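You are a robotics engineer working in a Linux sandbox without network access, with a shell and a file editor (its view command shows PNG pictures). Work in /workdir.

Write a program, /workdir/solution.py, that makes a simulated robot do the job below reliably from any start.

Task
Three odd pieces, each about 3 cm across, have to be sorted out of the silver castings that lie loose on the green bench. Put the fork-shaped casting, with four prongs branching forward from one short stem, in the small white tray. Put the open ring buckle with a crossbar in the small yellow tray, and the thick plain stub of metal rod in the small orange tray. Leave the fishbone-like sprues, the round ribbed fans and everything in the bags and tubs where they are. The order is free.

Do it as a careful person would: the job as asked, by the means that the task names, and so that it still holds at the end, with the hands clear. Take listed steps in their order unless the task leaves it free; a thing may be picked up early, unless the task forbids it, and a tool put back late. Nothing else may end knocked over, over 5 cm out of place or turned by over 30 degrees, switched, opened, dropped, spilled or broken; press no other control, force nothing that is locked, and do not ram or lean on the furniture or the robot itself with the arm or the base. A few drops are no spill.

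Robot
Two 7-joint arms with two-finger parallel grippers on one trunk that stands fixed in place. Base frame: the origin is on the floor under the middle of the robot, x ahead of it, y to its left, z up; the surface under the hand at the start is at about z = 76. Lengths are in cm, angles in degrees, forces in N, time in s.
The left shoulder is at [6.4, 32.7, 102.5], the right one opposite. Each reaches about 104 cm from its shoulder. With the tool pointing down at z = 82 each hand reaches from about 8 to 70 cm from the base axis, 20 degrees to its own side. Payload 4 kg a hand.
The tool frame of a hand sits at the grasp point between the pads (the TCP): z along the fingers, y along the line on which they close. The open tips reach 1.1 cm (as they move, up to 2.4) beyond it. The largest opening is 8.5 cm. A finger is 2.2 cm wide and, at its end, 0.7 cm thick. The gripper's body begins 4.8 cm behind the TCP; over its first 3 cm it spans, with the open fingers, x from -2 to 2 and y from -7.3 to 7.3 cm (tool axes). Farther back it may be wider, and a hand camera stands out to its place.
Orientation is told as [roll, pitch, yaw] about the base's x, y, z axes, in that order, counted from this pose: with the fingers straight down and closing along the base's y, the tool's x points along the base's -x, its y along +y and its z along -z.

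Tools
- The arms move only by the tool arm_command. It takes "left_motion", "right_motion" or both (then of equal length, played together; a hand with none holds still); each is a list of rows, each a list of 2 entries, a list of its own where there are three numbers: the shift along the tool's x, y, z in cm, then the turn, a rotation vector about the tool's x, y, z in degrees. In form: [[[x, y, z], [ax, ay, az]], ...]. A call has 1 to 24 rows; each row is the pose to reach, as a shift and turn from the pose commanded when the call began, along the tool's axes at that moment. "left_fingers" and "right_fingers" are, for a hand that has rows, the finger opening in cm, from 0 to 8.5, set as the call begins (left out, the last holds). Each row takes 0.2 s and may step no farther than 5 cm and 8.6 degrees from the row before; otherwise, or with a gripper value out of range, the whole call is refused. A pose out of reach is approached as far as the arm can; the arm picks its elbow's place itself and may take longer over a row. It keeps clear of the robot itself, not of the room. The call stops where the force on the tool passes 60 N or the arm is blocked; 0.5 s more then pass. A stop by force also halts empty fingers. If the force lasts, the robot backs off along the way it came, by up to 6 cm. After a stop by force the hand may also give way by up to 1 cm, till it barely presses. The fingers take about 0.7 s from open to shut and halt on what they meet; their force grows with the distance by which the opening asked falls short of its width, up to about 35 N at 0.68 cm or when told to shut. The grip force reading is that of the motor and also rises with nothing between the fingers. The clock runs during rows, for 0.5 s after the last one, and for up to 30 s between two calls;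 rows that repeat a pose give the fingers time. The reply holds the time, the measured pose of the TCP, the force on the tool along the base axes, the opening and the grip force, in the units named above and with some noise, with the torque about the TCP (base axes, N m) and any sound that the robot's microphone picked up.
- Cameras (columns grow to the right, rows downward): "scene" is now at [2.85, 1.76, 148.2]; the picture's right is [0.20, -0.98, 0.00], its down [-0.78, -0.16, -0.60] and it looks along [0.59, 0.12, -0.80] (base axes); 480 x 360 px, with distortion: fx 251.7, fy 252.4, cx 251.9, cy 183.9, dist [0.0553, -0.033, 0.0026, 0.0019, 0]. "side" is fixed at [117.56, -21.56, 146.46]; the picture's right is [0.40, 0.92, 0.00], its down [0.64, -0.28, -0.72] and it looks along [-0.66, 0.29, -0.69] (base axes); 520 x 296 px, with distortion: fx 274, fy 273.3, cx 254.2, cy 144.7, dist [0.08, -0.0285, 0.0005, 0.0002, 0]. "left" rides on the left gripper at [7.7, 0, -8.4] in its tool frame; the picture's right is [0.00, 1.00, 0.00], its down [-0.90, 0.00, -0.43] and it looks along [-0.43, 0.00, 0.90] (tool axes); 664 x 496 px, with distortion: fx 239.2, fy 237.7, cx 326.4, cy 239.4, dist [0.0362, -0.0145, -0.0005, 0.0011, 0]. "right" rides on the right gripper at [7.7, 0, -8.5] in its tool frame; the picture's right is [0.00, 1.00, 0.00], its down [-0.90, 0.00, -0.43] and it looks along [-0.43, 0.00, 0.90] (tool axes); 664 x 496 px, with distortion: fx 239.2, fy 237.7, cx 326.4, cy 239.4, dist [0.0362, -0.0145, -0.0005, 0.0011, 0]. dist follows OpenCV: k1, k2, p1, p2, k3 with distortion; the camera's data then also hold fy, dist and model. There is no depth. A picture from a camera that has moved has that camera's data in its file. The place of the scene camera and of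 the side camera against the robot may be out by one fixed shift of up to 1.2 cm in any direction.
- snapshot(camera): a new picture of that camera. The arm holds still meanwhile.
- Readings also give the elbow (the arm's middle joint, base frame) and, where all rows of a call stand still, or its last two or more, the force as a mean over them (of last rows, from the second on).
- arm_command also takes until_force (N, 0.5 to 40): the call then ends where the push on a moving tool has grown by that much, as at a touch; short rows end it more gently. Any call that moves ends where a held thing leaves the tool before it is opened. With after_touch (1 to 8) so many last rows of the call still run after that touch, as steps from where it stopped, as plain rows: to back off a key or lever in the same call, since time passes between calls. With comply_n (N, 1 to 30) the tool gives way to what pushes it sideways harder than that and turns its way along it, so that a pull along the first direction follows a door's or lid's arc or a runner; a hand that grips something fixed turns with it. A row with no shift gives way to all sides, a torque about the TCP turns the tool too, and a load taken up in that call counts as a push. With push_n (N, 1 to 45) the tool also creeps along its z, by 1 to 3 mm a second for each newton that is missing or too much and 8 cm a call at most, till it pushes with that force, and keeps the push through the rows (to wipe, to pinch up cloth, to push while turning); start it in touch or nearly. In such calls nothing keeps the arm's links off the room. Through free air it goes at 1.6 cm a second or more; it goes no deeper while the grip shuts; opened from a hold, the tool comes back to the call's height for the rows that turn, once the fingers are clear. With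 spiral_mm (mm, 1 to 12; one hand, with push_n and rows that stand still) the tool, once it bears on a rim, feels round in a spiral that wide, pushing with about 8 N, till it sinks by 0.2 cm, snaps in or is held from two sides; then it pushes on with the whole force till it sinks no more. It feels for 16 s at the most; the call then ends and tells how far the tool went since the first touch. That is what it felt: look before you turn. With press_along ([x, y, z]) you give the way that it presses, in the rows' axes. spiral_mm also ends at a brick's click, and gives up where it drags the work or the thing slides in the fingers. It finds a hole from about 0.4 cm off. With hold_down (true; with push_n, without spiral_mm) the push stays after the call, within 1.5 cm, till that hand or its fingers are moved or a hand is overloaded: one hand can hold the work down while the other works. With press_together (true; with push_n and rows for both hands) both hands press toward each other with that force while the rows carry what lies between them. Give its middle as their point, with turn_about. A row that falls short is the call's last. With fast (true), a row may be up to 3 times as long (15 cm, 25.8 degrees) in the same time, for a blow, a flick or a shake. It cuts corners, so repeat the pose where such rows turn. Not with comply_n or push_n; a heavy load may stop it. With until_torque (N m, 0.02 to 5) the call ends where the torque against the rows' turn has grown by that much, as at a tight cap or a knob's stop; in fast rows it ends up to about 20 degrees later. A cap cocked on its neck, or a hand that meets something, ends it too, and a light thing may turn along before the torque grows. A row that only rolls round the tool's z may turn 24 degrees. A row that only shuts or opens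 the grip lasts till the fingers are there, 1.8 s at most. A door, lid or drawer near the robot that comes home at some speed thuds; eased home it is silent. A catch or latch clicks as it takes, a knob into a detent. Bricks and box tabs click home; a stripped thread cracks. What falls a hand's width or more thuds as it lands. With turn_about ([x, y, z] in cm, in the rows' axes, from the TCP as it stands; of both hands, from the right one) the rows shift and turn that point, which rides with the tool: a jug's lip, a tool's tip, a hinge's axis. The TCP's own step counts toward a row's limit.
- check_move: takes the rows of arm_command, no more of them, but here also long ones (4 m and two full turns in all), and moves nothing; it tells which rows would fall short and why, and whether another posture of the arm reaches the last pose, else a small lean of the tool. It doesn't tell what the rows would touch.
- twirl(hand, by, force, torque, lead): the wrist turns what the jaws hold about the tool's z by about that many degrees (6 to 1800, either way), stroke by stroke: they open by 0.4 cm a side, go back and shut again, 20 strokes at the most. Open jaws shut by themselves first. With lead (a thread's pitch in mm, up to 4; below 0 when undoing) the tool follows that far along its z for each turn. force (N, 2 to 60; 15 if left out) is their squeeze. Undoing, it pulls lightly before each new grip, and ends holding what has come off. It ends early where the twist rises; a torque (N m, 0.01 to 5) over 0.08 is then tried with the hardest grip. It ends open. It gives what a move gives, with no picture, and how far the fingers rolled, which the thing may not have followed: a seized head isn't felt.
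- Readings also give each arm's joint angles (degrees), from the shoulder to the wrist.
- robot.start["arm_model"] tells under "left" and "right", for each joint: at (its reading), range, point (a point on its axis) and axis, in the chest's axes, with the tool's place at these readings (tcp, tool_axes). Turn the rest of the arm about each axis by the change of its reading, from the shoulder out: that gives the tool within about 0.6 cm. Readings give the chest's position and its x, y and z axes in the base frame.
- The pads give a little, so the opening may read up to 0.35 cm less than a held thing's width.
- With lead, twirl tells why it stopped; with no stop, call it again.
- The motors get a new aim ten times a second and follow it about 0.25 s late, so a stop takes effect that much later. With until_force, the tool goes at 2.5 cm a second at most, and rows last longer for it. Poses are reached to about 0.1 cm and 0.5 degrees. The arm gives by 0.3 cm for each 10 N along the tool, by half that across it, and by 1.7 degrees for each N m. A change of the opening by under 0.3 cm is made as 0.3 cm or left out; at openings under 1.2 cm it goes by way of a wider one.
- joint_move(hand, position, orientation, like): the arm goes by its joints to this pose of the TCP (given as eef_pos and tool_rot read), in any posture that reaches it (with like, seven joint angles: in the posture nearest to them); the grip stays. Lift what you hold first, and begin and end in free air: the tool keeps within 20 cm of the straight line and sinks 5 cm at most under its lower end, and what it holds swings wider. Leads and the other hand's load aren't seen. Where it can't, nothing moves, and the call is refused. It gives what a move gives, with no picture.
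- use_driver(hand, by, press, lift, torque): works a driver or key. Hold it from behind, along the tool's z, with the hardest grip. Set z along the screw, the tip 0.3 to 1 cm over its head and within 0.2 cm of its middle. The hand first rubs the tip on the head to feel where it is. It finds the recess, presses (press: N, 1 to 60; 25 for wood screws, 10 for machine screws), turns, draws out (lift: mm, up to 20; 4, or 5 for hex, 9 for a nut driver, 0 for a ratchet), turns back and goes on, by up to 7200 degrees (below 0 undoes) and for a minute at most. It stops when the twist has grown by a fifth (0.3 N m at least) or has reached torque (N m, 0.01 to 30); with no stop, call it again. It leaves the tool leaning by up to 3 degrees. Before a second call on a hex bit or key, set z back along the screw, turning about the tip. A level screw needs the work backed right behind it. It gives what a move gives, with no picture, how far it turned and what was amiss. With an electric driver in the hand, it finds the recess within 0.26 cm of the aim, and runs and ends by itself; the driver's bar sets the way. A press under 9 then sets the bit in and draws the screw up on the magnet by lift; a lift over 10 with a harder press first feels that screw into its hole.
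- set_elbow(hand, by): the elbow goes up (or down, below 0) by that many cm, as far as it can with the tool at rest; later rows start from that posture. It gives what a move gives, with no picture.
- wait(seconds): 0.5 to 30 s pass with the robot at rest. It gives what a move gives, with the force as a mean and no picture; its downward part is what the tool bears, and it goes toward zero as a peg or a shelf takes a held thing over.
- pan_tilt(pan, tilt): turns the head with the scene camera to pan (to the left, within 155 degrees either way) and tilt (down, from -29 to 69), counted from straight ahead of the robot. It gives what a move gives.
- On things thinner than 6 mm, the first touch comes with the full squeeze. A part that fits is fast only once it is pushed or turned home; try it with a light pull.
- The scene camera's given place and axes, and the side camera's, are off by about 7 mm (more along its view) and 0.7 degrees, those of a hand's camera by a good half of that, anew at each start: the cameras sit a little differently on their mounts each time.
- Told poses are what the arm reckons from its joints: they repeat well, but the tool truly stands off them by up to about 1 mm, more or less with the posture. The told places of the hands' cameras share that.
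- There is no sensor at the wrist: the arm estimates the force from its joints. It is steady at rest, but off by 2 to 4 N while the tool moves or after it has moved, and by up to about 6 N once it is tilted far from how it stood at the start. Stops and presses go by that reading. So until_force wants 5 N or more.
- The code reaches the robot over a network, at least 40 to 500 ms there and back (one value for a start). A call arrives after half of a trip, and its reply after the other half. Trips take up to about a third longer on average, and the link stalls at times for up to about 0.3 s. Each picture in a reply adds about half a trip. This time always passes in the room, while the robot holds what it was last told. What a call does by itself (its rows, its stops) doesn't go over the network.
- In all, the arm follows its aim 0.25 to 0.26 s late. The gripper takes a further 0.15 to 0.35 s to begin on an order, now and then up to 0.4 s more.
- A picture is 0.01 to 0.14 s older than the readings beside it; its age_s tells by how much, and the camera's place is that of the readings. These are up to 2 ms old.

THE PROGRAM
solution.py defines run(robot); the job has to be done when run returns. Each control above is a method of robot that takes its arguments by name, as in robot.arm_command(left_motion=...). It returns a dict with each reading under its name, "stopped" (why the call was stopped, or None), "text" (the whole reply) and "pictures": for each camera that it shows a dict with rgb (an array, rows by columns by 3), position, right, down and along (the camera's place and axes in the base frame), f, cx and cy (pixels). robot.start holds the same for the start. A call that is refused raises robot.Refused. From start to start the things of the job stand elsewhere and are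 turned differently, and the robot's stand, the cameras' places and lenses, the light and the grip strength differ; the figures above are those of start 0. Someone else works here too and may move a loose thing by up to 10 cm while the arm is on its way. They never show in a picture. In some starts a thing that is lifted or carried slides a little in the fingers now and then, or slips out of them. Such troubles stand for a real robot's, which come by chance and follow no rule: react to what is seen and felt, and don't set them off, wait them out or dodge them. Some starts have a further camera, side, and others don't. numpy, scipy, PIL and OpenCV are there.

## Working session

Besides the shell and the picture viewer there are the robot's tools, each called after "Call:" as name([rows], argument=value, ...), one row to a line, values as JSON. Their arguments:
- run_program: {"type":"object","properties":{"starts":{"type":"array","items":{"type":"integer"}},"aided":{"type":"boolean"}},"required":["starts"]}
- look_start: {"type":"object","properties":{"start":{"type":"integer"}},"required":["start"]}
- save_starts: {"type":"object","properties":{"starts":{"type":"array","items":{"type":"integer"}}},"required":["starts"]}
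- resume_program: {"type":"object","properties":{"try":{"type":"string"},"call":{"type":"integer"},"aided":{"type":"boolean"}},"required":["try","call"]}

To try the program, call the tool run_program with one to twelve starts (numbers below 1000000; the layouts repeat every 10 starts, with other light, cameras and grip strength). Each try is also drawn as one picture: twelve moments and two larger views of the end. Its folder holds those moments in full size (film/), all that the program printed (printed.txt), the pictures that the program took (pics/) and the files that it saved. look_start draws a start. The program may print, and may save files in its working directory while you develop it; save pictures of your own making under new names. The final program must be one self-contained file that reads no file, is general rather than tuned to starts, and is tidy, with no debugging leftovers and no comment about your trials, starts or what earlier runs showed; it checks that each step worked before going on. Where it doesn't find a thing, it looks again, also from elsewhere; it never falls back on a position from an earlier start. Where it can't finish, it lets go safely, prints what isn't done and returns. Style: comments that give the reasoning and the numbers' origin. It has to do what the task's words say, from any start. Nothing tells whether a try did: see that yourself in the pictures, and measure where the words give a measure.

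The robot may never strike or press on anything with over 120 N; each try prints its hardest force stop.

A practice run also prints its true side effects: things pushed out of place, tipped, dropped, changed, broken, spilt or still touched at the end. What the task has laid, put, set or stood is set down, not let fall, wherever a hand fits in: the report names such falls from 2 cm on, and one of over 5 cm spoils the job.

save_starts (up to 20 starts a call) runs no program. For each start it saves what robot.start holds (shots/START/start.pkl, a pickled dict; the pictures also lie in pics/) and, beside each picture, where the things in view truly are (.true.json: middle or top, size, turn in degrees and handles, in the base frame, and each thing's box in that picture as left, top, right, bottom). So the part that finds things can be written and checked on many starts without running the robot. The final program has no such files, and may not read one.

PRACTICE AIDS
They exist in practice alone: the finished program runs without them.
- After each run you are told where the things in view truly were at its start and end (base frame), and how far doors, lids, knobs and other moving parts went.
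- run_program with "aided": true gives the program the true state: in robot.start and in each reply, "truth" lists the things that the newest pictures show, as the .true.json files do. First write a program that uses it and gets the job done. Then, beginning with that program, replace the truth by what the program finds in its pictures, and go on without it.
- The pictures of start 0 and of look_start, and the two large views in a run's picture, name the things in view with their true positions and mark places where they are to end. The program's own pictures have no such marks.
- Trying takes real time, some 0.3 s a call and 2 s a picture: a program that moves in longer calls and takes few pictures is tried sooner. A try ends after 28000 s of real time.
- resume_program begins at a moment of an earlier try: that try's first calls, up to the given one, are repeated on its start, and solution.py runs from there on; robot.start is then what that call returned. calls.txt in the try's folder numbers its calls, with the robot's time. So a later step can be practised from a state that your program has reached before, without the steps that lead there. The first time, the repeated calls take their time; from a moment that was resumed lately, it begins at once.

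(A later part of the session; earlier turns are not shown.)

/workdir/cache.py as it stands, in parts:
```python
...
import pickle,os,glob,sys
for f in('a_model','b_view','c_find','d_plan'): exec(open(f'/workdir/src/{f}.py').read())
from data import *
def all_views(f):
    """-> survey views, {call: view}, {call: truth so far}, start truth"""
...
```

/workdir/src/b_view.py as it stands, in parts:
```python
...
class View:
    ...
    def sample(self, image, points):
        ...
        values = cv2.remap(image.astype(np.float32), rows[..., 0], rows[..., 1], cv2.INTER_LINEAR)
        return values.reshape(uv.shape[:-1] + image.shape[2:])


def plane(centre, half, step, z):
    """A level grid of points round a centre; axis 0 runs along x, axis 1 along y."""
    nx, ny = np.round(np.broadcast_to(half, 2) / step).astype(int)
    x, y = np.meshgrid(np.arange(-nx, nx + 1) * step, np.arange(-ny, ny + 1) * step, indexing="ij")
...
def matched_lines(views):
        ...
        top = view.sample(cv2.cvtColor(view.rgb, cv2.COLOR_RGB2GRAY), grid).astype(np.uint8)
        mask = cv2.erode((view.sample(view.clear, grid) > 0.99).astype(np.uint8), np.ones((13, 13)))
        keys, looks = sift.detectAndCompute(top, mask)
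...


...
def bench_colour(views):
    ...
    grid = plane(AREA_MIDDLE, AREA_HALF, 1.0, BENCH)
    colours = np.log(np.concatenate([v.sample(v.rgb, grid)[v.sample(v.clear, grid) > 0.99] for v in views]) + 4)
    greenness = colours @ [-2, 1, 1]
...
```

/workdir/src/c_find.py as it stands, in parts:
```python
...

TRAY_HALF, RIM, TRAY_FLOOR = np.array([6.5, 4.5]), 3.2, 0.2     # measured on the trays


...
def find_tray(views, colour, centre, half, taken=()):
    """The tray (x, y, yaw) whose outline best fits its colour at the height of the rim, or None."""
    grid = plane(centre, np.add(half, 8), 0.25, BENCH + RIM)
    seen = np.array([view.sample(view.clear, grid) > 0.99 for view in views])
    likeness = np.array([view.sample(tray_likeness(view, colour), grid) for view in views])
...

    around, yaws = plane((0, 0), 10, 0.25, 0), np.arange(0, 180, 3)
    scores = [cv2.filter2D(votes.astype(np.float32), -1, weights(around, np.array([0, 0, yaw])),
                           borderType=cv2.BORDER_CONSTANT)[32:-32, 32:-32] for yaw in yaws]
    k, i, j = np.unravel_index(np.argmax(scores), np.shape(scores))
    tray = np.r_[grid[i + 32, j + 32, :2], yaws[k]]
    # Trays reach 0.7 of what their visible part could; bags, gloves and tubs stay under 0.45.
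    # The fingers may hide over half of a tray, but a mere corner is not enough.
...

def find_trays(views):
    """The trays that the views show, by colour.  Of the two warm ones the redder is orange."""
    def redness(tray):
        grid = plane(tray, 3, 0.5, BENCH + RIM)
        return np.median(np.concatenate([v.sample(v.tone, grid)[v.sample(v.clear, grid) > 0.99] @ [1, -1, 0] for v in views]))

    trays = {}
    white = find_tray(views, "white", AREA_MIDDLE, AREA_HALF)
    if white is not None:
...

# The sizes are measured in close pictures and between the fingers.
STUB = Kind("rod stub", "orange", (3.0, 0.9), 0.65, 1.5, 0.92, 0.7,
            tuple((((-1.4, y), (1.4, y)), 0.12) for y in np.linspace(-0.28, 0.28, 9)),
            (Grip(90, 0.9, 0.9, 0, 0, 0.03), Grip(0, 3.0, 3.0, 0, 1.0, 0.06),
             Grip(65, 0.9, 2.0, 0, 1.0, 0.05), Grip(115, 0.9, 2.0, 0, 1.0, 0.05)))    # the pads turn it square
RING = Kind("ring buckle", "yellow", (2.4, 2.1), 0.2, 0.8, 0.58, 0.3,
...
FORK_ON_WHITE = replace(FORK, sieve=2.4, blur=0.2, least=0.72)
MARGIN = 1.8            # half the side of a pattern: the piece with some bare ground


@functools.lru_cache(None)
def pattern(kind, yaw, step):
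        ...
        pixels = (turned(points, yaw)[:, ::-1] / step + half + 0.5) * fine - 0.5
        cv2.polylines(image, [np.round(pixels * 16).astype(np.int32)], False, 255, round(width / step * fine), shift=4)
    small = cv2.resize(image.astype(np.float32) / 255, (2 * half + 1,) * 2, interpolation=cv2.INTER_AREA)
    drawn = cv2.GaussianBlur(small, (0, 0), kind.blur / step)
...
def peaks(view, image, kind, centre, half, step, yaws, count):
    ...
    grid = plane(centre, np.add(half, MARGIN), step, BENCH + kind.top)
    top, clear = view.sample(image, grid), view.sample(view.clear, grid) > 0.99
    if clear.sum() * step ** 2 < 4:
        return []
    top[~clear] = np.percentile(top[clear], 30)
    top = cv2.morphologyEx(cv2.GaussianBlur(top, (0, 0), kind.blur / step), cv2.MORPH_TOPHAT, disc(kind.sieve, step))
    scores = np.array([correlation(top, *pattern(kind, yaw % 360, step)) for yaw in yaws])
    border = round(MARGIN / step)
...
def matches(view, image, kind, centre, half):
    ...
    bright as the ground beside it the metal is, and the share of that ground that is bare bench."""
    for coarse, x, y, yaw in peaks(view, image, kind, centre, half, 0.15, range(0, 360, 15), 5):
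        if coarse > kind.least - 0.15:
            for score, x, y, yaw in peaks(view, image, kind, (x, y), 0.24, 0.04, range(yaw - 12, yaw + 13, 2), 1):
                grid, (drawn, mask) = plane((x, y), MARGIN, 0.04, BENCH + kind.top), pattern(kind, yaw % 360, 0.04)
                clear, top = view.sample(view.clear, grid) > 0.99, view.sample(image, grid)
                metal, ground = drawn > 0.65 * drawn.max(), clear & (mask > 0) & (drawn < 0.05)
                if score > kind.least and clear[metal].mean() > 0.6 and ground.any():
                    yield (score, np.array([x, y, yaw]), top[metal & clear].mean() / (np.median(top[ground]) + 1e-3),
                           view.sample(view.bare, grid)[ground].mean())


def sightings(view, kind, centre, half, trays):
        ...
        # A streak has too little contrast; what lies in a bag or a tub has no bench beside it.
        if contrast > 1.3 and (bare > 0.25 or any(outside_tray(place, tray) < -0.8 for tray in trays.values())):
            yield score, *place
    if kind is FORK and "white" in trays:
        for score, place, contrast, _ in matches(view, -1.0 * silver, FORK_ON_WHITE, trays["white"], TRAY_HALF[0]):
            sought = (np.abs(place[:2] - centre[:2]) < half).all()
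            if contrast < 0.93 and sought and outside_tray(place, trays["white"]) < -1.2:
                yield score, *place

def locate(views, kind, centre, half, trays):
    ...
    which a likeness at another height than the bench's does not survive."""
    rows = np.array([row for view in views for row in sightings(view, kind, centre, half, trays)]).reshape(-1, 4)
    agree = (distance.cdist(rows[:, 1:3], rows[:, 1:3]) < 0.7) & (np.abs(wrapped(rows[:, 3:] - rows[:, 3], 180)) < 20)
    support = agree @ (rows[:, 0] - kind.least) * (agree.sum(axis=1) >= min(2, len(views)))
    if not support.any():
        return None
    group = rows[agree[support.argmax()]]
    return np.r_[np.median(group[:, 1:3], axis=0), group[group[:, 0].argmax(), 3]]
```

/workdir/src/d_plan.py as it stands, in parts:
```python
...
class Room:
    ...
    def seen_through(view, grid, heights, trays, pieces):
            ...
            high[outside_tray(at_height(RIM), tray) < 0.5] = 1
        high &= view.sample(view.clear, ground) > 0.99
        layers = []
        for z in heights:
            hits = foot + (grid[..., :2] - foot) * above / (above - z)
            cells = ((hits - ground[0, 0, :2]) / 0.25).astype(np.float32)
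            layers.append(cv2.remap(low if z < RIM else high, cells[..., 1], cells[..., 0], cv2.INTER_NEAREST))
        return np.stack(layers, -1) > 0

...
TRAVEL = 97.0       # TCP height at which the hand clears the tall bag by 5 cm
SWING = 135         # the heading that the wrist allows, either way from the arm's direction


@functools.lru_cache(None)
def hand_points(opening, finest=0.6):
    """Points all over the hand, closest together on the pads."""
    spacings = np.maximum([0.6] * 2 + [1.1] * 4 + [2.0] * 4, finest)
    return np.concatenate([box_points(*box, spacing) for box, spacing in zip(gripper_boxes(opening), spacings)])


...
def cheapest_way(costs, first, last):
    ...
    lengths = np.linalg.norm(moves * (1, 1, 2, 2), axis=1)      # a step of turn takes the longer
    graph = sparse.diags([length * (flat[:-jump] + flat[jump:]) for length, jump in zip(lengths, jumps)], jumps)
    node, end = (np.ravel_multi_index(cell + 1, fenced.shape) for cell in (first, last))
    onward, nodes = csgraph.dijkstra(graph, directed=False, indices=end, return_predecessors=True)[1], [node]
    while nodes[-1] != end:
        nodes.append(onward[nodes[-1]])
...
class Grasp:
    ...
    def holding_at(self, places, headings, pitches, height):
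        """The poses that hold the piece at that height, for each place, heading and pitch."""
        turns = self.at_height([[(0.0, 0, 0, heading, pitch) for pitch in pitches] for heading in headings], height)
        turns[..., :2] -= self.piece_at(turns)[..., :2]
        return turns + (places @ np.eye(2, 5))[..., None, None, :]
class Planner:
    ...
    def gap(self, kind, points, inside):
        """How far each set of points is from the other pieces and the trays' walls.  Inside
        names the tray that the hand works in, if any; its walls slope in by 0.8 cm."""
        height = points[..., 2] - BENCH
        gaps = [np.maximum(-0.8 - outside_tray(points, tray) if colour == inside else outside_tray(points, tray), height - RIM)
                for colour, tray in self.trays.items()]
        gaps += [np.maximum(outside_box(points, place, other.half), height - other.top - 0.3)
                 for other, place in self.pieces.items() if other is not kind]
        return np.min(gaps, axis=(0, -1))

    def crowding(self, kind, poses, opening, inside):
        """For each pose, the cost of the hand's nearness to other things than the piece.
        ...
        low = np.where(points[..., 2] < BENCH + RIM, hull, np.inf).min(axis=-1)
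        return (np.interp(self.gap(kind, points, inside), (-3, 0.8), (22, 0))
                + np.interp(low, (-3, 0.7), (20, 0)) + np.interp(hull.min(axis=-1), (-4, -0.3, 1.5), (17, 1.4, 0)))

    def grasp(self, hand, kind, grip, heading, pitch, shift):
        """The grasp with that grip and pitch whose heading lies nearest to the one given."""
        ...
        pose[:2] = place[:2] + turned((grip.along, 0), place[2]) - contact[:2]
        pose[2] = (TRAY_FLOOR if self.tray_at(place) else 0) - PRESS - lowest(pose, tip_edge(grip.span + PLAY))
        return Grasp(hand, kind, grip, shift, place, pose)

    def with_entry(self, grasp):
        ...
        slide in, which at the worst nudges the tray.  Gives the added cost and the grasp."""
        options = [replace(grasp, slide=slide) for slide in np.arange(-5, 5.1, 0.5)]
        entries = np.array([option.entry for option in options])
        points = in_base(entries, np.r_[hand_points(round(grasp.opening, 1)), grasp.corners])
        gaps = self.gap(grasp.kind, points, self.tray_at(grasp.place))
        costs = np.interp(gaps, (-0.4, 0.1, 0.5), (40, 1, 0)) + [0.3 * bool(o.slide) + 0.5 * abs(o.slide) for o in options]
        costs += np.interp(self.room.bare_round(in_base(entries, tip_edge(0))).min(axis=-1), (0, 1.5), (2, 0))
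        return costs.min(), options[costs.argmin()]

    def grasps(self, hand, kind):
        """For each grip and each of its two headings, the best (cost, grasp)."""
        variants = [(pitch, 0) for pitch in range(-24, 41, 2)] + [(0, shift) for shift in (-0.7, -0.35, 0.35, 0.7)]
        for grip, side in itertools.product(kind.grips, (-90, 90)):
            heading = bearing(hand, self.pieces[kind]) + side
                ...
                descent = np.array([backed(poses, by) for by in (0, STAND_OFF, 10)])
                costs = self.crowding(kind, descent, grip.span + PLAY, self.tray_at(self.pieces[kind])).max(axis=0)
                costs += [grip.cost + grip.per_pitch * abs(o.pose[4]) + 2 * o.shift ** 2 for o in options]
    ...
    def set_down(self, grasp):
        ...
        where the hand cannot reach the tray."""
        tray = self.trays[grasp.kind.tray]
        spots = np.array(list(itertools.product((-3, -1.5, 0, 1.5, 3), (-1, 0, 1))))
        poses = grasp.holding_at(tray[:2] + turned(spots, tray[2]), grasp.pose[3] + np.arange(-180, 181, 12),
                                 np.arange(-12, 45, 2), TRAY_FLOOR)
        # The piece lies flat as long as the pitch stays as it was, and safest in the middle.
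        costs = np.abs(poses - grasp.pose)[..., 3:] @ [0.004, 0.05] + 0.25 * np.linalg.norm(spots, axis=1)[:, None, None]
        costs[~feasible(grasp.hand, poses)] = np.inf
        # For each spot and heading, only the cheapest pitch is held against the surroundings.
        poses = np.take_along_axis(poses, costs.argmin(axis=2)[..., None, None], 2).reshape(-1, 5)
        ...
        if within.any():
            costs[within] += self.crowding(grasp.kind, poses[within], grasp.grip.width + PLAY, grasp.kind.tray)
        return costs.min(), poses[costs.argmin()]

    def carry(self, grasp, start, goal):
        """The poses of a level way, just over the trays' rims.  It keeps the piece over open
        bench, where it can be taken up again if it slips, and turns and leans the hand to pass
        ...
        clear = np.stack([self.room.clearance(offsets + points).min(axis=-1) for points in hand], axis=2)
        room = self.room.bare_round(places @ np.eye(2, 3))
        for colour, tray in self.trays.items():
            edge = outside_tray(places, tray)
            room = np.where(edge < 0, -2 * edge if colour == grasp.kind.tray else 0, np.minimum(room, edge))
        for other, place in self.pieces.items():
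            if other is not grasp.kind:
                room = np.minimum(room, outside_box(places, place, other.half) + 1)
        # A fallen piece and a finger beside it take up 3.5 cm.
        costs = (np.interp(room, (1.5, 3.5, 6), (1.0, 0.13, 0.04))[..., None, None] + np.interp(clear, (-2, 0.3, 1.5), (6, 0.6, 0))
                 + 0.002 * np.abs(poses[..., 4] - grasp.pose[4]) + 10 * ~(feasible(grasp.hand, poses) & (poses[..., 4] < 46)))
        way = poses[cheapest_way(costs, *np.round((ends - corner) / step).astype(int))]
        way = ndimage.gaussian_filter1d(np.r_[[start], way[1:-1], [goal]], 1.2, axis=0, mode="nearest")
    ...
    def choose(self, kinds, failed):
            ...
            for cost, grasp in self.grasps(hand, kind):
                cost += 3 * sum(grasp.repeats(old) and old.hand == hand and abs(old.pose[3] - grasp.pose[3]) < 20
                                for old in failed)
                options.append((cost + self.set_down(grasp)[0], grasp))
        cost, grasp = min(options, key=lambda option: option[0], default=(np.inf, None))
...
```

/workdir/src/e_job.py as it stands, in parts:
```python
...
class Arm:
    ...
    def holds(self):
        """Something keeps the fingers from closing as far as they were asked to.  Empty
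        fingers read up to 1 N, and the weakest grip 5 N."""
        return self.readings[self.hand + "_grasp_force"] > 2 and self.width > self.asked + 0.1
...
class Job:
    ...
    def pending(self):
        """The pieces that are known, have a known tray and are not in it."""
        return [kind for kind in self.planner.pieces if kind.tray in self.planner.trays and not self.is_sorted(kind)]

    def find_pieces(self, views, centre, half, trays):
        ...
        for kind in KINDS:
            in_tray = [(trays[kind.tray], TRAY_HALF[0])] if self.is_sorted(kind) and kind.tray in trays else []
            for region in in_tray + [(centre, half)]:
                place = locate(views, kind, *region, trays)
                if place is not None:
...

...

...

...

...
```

```bash
cd /workdir && rm -rf src_v3 && cp -r src src_v3 && python - <<'P'
def edit(path, pairs):
    s=open(path).read()
    for a,b in pairs:
        assert s.count(a)==1,(path,s.count(a),a)
        s=s.replace(a,b)
    open(path,'w').write(s)

edit('src/b_view.py',[
('''        return values.reshape(uv.shape[:-1] + image.shape[2:])
''','''        return values.reshape(uv.shape[:-1] + image.shape[2:])

    def sees(self, points):
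        """Which of the points appear in the picture, and not behind the hand."""
        return self.sample(self.clear, points) > 0.99
'''),
("cv2.erode((view.sample(view.clear, grid) > 0.99).astype(np.uint8), np.ones((13, 13)))","cv2.erode(view.sees(grid).astype(np.uint8), np.ones((13, 13)))"),
("    colours = np.log(np.concatenate([v.sample(v.rgb, grid)[v.sample(v.clear, grid) > 0.99] for v in views]) + 4)",
 "    colours = np.log(np.concatenate([view.sample(view.rgb, grid)[view.sees(grid)] for view in views]) + 4)"),
])

edit('src/c_find.py',[
("np.array([view.sample(view.clear, grid) > 0.99 for view in views])","np.array([view.sees(grid) for view in views])"),
('''        return np.median(np.concatenate([v.sample(v.tone, grid)[v.sample(v.clear, grid) > 0.99] @ [1, -1, 0] for v in views]))
''','''        tones = np.concatenate([view.sample(view.tone, grid)[view.sees(grid)] for view in views])
        return np.median(tones[:, 0] - tones[:, 1])
'''),
('''# The sizes are measured in close pictures and between the fingers.
STUB =''','''# The sizes are measured in close pictures and between the fingers.  The stub may lie on its
# 9 mm or its 6.5 mm side and is drawn between the two; gripped askew, the pads turn it square.
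STUB ='''),
("Grip(115, 0.9, 2.0, 0, 1.0, 0.05)))    # the pads turn it square","Grip(115, 0.9, 2.0, 0, 1.0, 0.05)))"),
('''        cv2.polylines(image, [np.round(pixels * 16).astype(np.int32)], False, 255, round(width / step * fine), shift=4)
''','''        sixteenths = np.round(pixels * 16).astype(np.int32)
        cv2.polylines(image, [sixteenths], False, 255, round(width / step * fine), shift=4)
'''),
("    top, clear = view.sample(image, grid), view.sample(view.clear, grid) > 0.99\n","    top, clear = view.sample(image, grid), view.sees(grid)\n"),
('''    top = cv2.morphologyEx(cv2.GaussianBlur(top, (0, 0), kind.blur / step), cv2.MORPH_TOPHAT, disc(kind.sieve, step))
''','''    top = cv2.GaussianBlur(top, (0, 0), kind.blur / step)
    top = cv2.morphologyEx(top, cv2.MORPH_TOPHAT, disc(kind.sieve, step))
'''),
('''    for coarse, x, y, yaw in peaks(view, image, kind, centre, half, 0.15, range(0, 360, 15), 5):
        if coarse > kind.least - 0.15:
            for score, x, y, yaw in peaks(view, image, kind, (x, y), 0.24, 0.04, range(yaw - 12, yaw + 13, 2), 1):
                grid, (drawn, mask) = plane((x, y), MARGIN, 0.04, BENCH + kind.top), pattern(kind, yaw % 360, 0.04)
                clear, top = view.sample(view.clear, grid) > 0.99, view.sample(image, grid)
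                metal, ground = drawn > 0.65 * drawn.max(), clear & (mask > 0) & (drawn < 0.05)
                if score > kind.least and clear[metal].mean() > 0.6 and ground.any():
                    yield (score, np.array([x, y, yaw]), top[metal & clear].mean() / (np.median(top[ground]) + 1e-3),
                           view.sample(view.bare, grid)[ground].mean())
''','''    found = []
    for score, x, y, yaw in peaks(view, image, kind, centre, half, COARSE, range(0, 360, 15), 5):
        if score > kind.least - 0.15:           # what the coarse steps may cost
            found += peaks(view, image, kind, (x, y), 0.24, FINE, range(yaw - 12, yaw + 13, 2), 1)
    for score, x, y, yaw in found:
        grid = plane((x, y), MARGIN, FINE, BENCH + kind.top)
        top, clear = view.sample(image, grid), view.sees(grid)
        drawn, mask = pattern(kind, yaw % 360, FINE)
        metal, ground = drawn > 0.65 * drawn.max(), clear & (mask > 0) & (drawn < 0.05)
        if score > kind.least and clear[metal].mean() > 0.6 and ground.any():
            contrast = top[metal & clear].mean() / (np.median(top[ground]) + 1e-3)
            yield score, np.array([x, y, yaw]), contrast, view.sample(view.bare, grid)[ground].mean()
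'''),
('''MARGIN = 1.8            # half the side of a pattern: the piece with some bare ground
''','''MARGIN = 1.8                # half the side of a pattern: the piece with some bare ground
COARSE, FINE = 0.15, 0.04   # steps of the top views: about a pixel from afar and from close by
'''),
('''        if contrast > 1.3 and (bare > 0.25 or any(outside_tray(place, tray) < -0.8 for tray in trays.values())):
''','''        in_tray = any(outside_tray(place, tray) < -WALL for tray in trays.values())
        if contrast > 1.3 and (bare > 0.25 or in_tray):
'''),
('''        for score, place, contrast, _ in matches(view, -1.0 * silver, FORK_ON_WHITE, trays["white"], TRAY_HALF[0]):
            sought = (np.abs(place[:2] - centre[:2]) < half).all()
            if contrast < 0.93 and sought and outside_tray(place, trays["white"]) < -1.2:
''','''        tray = trays["white"]
        for score, place, contrast, _ in matches(view, -1.0 * silver, FORK_ON_WHITE, tray, TRAY_HALF[0]):
            sought = (np.abs(place[:2] - centre[:2]) < half).all()
            if sought and contrast < 0.93 and outside_tray(place, tray) < -WALL - 0.4:
'''),
('''    rows = np.array([row for view in views for row in sightings(view, kind, centre, half, trays)]).reshape(-1, 4)
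    agree = (distance.cdist(rows[:, 1:3], rows[:, 1:3]) < 0.7) & (np.abs(wrapped(rows[:, 3:] - rows[:, 3], 180)) < 20)
    support = agree @ (rows[:, 0] - kind.least) * (agree.sum(axis=1) >= min(2, len(views)))
    if not support.any():
        return None
    group = rows[agree[support.argmax()]]
    return np.r_[np.median(group[:, 1:3], axis=0), group[group[:, 0].argmax(), 3]]
''','''    rows = np.reshape([row for view in views for row in sightings(view, kind, centre, half, trays)], (-1, 4))
    scores, places, yaws = rows[:, 0], rows[:, 1:3], rows[:, 3]
    agree = (distance.cdist(places, places) < 0.7) & (np.abs(wrapped(yaws[:, None] - yaws, 180)) < 20)
    support = agree @ (scores - kind.least) * (agree.sum(axis=1) >= min(2, len(views)))
    if not support.any():
        return None
    group = agree[support.argmax()]
    return np.r_[np.median(places[group], axis=0), yaws[group][scores[group].argmax()]]
'''),
('''TRAY_HALF, RIM, TRAY_FLOOR = np.array([6.5, 4.5]), 3.2, 0.2     # measured on the trays
''','''# Measured on the trays: half their size at the rim, the heights of rim and floor, and how
# far the walls slope in.
TRAY_HALF, RIM, TRAY_FLOOR, WALL = np.array([6.5, 4.5]), 3.2, 0.2, 0.8
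'''),
('''    around, yaws = plane((0, 0), 10, 0.25, 0), np.arange(0, 180, 3)
    scores = [cv2.filter2D(votes.astype(np.float32), -1, weights(around, np.array([0, 0, yaw])),
                           borderType=cv2.BORDER_CONSTANT)[32:-32, 32:-32] for yaw in yaws]
    k, i, j = np.unravel_index(np.argmax(scores), np.shape(scores))
    tray = np.r_[grid[i + 32, j + 32, :2], yaws[k]]
''','''    around, yaws = plane((0, 0), 10, step, 0), np.arange(0, 180, 3)
    inner = (slice(round(border / step), -round(border / step)),) * 2
    scores = [cv2.filter2D(votes.astype(np.float32), -1, weights(around, np.array([0, 0, yaw])),
                           borderType=cv2.BORDER_CONSTANT)[inner] for yaw in yaws]
    k, i, j = np.unravel_index(np.argmax(scores), np.shape(scores))
    tray = np.r_[grid[inner][i, j, :2], yaws[k]]
'''),
('''    grid = plane(centre, np.add(half, 8), 0.25, BENCH + RIM)
''','''    step, border = 0.25, 8                      # a tray reaches 8 cm from its middle
    grid = plane(centre, np.add(half, border), step, BENCH + RIM)
'''),
])

edit('src/d_plan.py',[
("        high &= view.sample(view.clear, ground) > 0.99\n","        high &= view.sees(ground)\n"),
('''            cells = ((hits - ground[0, 0, :2]) / 0.25).astype(np.float32)
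            layers.append(cv2.remap(low if z < RIM else high, cells[..., 1], cells[..., 0], cv2.INTER_NEAREST))
''','''            rows, columns = np.moveaxis((hits - ground[0, 0, :2]) / 0.25, -1, 0).astype(np.float32)
            layers.append(cv2.remap(low if z < RIM else high, columns, rows, cv2.INTER_NEAREST))
'''),
('''    spacings = np.maximum([0.6] * 2 + [1.1] * 4 + [2.0] * 4, finest)
    return np.concatenate([box_points(*box, spacing) for box, spacing in zip(gripper_boxes(opening), spacings)])
''','''    boxes, spacings = gripper_boxes(opening), np.maximum([0.6] * 2 + [1.1] * 4 + [2.0] * 4, finest)
    return np.concatenate([box_points(*box, spacing) for box, spacing in zip(boxes, spacings)])
'''),
('''    graph = sparse.diags([length * (flat[:-jump] + flat[jump:]) for length, jump in zip(lengths, jumps)], jumps)
    node, end = (np.ravel_multi_index(cell + 1, fenced.shape) for cell in (first, last))
    onward, nodes = csgraph.dijkstra(graph, directed=False, indices=end, return_predecessors=True)[1], [node]
''','''    edges = [length * (flat[:-jump] + flat[jump:]) for length, jump in zip(lengths, jumps)]
    start, end = (np.ravel_multi_index(cell + 1, fenced.shape) for cell in (first, last))
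    _, onward = csgraph.dijkstra(sparse.diags(edges, jumps), False, end, return_predecessors=True)
    nodes = [start]
'''),
('''        turns = self.at_height([[(0.0, 0, 0, heading, pitch) for pitch in pitches] for heading in headings], height)
''','''        turns = [[(0.0, 0, 0, heading, pitch) for pitch in pitches] for heading in headings]
        turns = self.at_height(turns, height)
'''),
('''        """How far each set of points is from the other pieces and the trays' walls.  Inside
        names the tray that the hand works in, if any; its walls slope in by 0.8 cm."""
        height = points[..., 2] - BENCH
        gaps = [np.maximum(-0.8 - outside_tray(points, tray) if colour == inside else outside_tray(points, tray), height - RIM)
                for colour, tray in self.trays.items()]
        gaps += [np.maximum(outside_box(points, place, other.half), height - other.top - 0.3)
                 for other, place in self.pieces.items() if other is not kind]
''','''        """How far each set of points is from the other pieces and the trays' walls.  Inside
        names the tray that the hand works in, if any."""
        height, gaps = points[..., 2] - BENCH, []
        for colour, tray in self.trays.items():
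            edge = outside_tray(points, tray)
            gaps.append(np.maximum(-edge - WALL if colour == inside else edge, height - RIM))
        for other, place in self.pieces.items():
            if other is not kind:
                gaps.append(np.maximum(outside_box(points, place, other.half), height - other.top - 0.3))
'''),
('''        return (np.interp(self.gap(kind, points, inside), (-3, 0.8), (22, 0))
                + np.interp(low, (-3, 0.7), (20, 0)) + np.interp(hull.min(axis=-1), (-4, -0.3, 1.5), (17, 1.4, 0)))
''','''        return (np.interp(self.gap(kind, points, inside), (-3, 0.8), (22, 0))
                + np.interp(low, (-3, 0.7), (20, 0))
                + np.interp(hull.min(axis=-1), (-4, -0.3, 1.5), (17, 1.4, 0)))
'''),
('''        pose[2] = (TRAY_FLOOR if self.tray_at(place) else 0) - PRESS - lowest(pose, tip_edge(grip.span + PLAY))
''','''        floor = TRAY_FLOOR if self.tray_at(place) else 0
        pose[2] = floor - PRESS - lowest(pose, tip_edge(grip.span + PLAY))
'''),
('''        options = [replace(grasp, slide=slide) for slide in np.arange(-5, 5.1, 0.5)]
''','''        slides = np.arange(-5, 5.1, 0.5)
        options = [replace(grasp, slide=slide) for slide in slides]
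'''),
('''        costs = np.interp(gaps, (-0.4, 0.1, 0.5), (40, 1, 0)) + [0.3 * bool(o.slide) + 0.5 * abs(o.slide) for o in options]
        costs += np.interp(self.room.bare_round(in_base(entries, tip_edge(0))).min(axis=-1), (0, 1.5), (2, 0))
''','''        bare = self.room.bare_round(in_base(entries, tip_edge(0))).min(axis=-1)
        costs = (np.interp(gaps, (-0.4, 0.1, 0.5), (40, 1, 0)) + np.interp(bare, (0, 1.5), (2, 0))
                 + 0.3 * (slides != 0) + 0.5 * np.abs(slides))
'''),
('''        variants = [(pitch, 0) for pitch in range(-24, 41, 2)] + [(0, shift) for shift in (-0.7, -0.35, 0.35, 0.7)]
''','''        inside = self.tray_at(self.pieces[kind])
        variants = [(pitch, 0) for pitch in range(-24, 41, 2)]
        variants += [(0, shift) for shift in (-0.7, -0.35, 0.35, 0.7)]
'''),
("grip.span + PLAY, self.tray_at(self.pieces[kind])).max(axis=0)","grip.span + PLAY, inside).max(axis=0)"),
('''        tray = self.trays[grasp.kind.tray]
        spots = np.array(list(itertools.product((-3, -1.5, 0, 1.5, 3), (-1, 0, 1))))
''','''        kind, tray = grasp.kind, self.trays[grasp.kind.tray]
        spots = np.array(list(itertools.product((-3, -1.5, 0, 1.5, 3), (-1, 0, 1))))
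'''),
('''        costs = np.abs(poses - grasp.pose)[..., 3:] @ [0.004, 0.05] + 0.25 * np.linalg.norm(spots, axis=1)[:, None, None]
''','''        costs = np.abs(poses - grasp.pose)[..., 3:] @ [0.004, 0.05]
        costs += 0.25 * np.linalg.norm(spots, axis=1)[:, None, None]
'''),
("self.crowding(grasp.kind, poses[within], grasp.grip.width + PLAY, grasp.kind.tray)","self.crowding(kind, poses[within], grasp.grip.width + PLAY, kind.tray)"),
('''        room = self.room.bare_round(places @ np.eye(2, 3))
        for colour, tray in self.trays.items():
            edge = outside_tray(places, tray)
            room = np.where(edge < 0, -2 * edge if colour == grasp.kind.tray else 0, np.minimum(room, edge))
        for other, place in self.pieces.items():
            if other is not grasp.kind:
                room = np.minimum(room, outside_box(places, place, other.half) + 1)
        # A fallen piece and a finger beside it take up 3.5 cm.
        costs = (np.interp(room, (1.5, 3.5, 6), (1.0, 0.13, 0.04))[..., None, None] + np.interp(clear, (-2, 0.3, 1.5), (6, 0.6, 0))
                 + 0.002 * np.abs(poses[..., 4] - grasp.pose[4]) + 10 * ~(feasible(grasp.hand, poses) & (poses[..., 4] < 46)))
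''','''        possible = feasible(grasp.hand, poses) & (poses[..., 4] <= STEEPEST)
        costs = (self.landing(grasp.kind, places)[..., None, None]
                 + np.interp(clear, (-2, 0.3, 1.5), (6, 0.6, 0))
                 + 0.002 * np.abs(poses[..., 4] - grasp.pose[4]) + 10 * ~possible)
'''),
('''    def carry(self, grasp, start, goal):
''','''    def landing(self, kind, places):
        """The cost of carrying a piece over each place, by the room that it would have if it
        fell there.  With a finger beside it, it takes up 3.5 cm."""
        room = self.room.bare_round(places @ np.eye(2, 3))
        for colour, tray in self.trays.items():
            edge = outside_tray(places, tray)
            room = np.where(edge < 0, -2 * edge if colour == kind.tray else 0, np.minimum(room, edge))
        for other, place in self.pieces.items():
            if other is not kind:
                room = np.minimum(room, outside_box(places, place, other.half) + 1)
        return np.interp(room, (1.5, 3.5, 6), (1.0, 0.13, 0.04))

    def carry(self, grasp, start, goal):
'''),
("np.arange(-12, 45, 2), TRAY_FLOOR)","np.arange(-12, STEEPEST, 2), TRAY_FLOOR)"),
('''SWING = 135         # the heading that the wrist allows, either way from the arm's direction
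''','''SWING = 135         # the heading that the wrist allows, either way from the arm's direction
STEEPEST = 46       # beyond this pitch the hand's body comes down to the trays' rims
'''),
('''                cost += 3 * sum(grasp.repeats(old) and old.hand == hand and abs(old.pose[3] - grasp.pose[3]) < 20
                                for old in failed)
''','''                cost += 3 * sum(abs(old.pose[3] - grasp.pose[3]) < 20
                                for old in failed if old.hand == hand and grasp.repeats(old))
'''),
])

edit('src/e_job.py',[
('''        return [kind for kind in self.planner.pieces if kind.tray in self.planner.trays and not self.is_sorted(kind)]
''','''        pieces, trays = self.planner.pieces, self.planner.trays
        return [kind for kind in pieces if kind.tray in trays and not self.is_sorted(kind)]
'''),
('''            in_tray = [(trays[kind.tray], TRAY_HALF[0])] if self.is_sorted(kind) and kind.tray in trays else []
            for region in in_tray + [(centre, half)]:
                place = locate(views, kind, *region, trays)
                if place is not None:
                    places[kind] = place
                    break
''','''            place = None
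            if self.is_sorted(kind) and kind.tray in trays:
                place = locate(views, kind, trays[kind.tray], TRAY_HALF[0], trays)
            if place is None:
                place = locate(views, kind, centre, half, trays)
            if place is not None:
                places[kind] = place
'''),
('''        tray = find_tray(views, colour, trays[colour], 11, [trays[other] for other in trays if other != colour])
''','''        others = [trays[other] for other in trays if other != colour]
        tray = find_tray(views, colour, trays[colour], 11, others)
'''),
('''        print(f"{kind.name}: {'is' if job.is_sorted(kind) else 'NOT DONE, is not seen'} in the {kind.tray} tray")''',
'''        state = "is" if job.is_sorted(kind) else "NOT DONE, is not seen"
        print(f"{kind.name}: {state} in the {kind.tray} tray")'''),
('''        """Something keeps the fingers from closing as far as they were asked to.  Empty
        fingers read up to 1 N, and the weakest grip 5 N."""''','''        """Something keeps the fingers from closing as far as they were asked to, by more than
        the readings' noise of about 1 N and 0.7 mm."""'''),
('''    def attempt(self, grasp):
''','''    def attempt(self, grasp):
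        """One try at one piece.  Whatever goes wrong, the hand ends empty and clear of the bench."""
'''),
('''    def work(self):
''','''    def work(self):
        """Only a survey that shows all three pieces in their trays ends the job early."""
'''),
('''def run(robot):
''','''def run(robot):
    """Do the job, draw the hands back and tell how it stands."""
'''),
])
P
./build.sh; awk 'length>110{print FILENAME":"FNR": "$0}' src/*.py; python - <<'P'
import ast,sys
src=open('/workdir/solution.py').read(); t=ast.parse(src)
names={n.id for n in ast.walk(t) if isinstance(n,ast.Name) and isinstance(n.ctx,ast.Load)}|{n.attr for n in ast.walk(t) if isinstance(n,ast.Attribute)}
for n in ast.walk(t):
    if isinstance(n,(ast.Import,ast.ImportFrom)):
        for a in n.names:
            if (a.asname or a.name) not in names: print('unused import',a.name)
    if isinstance(n,(ast.FunctionDef,ast.ClassDef)) and n.name not in names and not n.name.startswith('__'): print('unused',n.name)
    if isinstance(n,ast.Name) and isinstance(n.ctx,ast.Store) and n.id not in names: print('unused var',n.id,n.lineno)
P
cat > t42.py <<'P'
"""old and tidied source must agree"""
import pickle,numpy as np
def load(d):
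    G={'__name__':'__main__'}; exec(open('cache.py').read().replace('/workdir/src/','/workdir/'+d+'/'),G); return G
for f in('runs/013_start68','runs/014_start73'):
  out=[]
  for d in('src_v3','src'):
    G=load(d); S,V,TT,T=G['all_views'](f); tr=G['find_trays'](S)
    P={k:G['locate'](S,k,G['AREA_MIDDLE'],G['AREA_HALF'],tr) for k in G['KINDS']}
    pl=G['Planner'](S,tr,P); o=[*tr.values(),*P.values()]
    for k in P:
        g=pl.choose([k],[]); c,goal=pl.set_down(g); o+=[g.pose,[c,g.slide],goal,pl.carry(g,g.at_height(g.pose,3.9),goal).ravel()]
    out.append(np.concatenate(o))
  print(f,len(out[0]),len(out[1]),np.abs(out[0]-out[1]).max() if len(out[0])==len(out[1]) else None)
P
python t42.py
```

```text
1150 solution.py
unused run
unused var _ 436
unused var _ 627
unused var _ 904
unused var _ 1079
unused var _ 104
unused var _ 471
unused var _ 1064
unused var _ 1133
runs/013_start68 209 209 0.0
runs/014_start73 174 174 0.0
```

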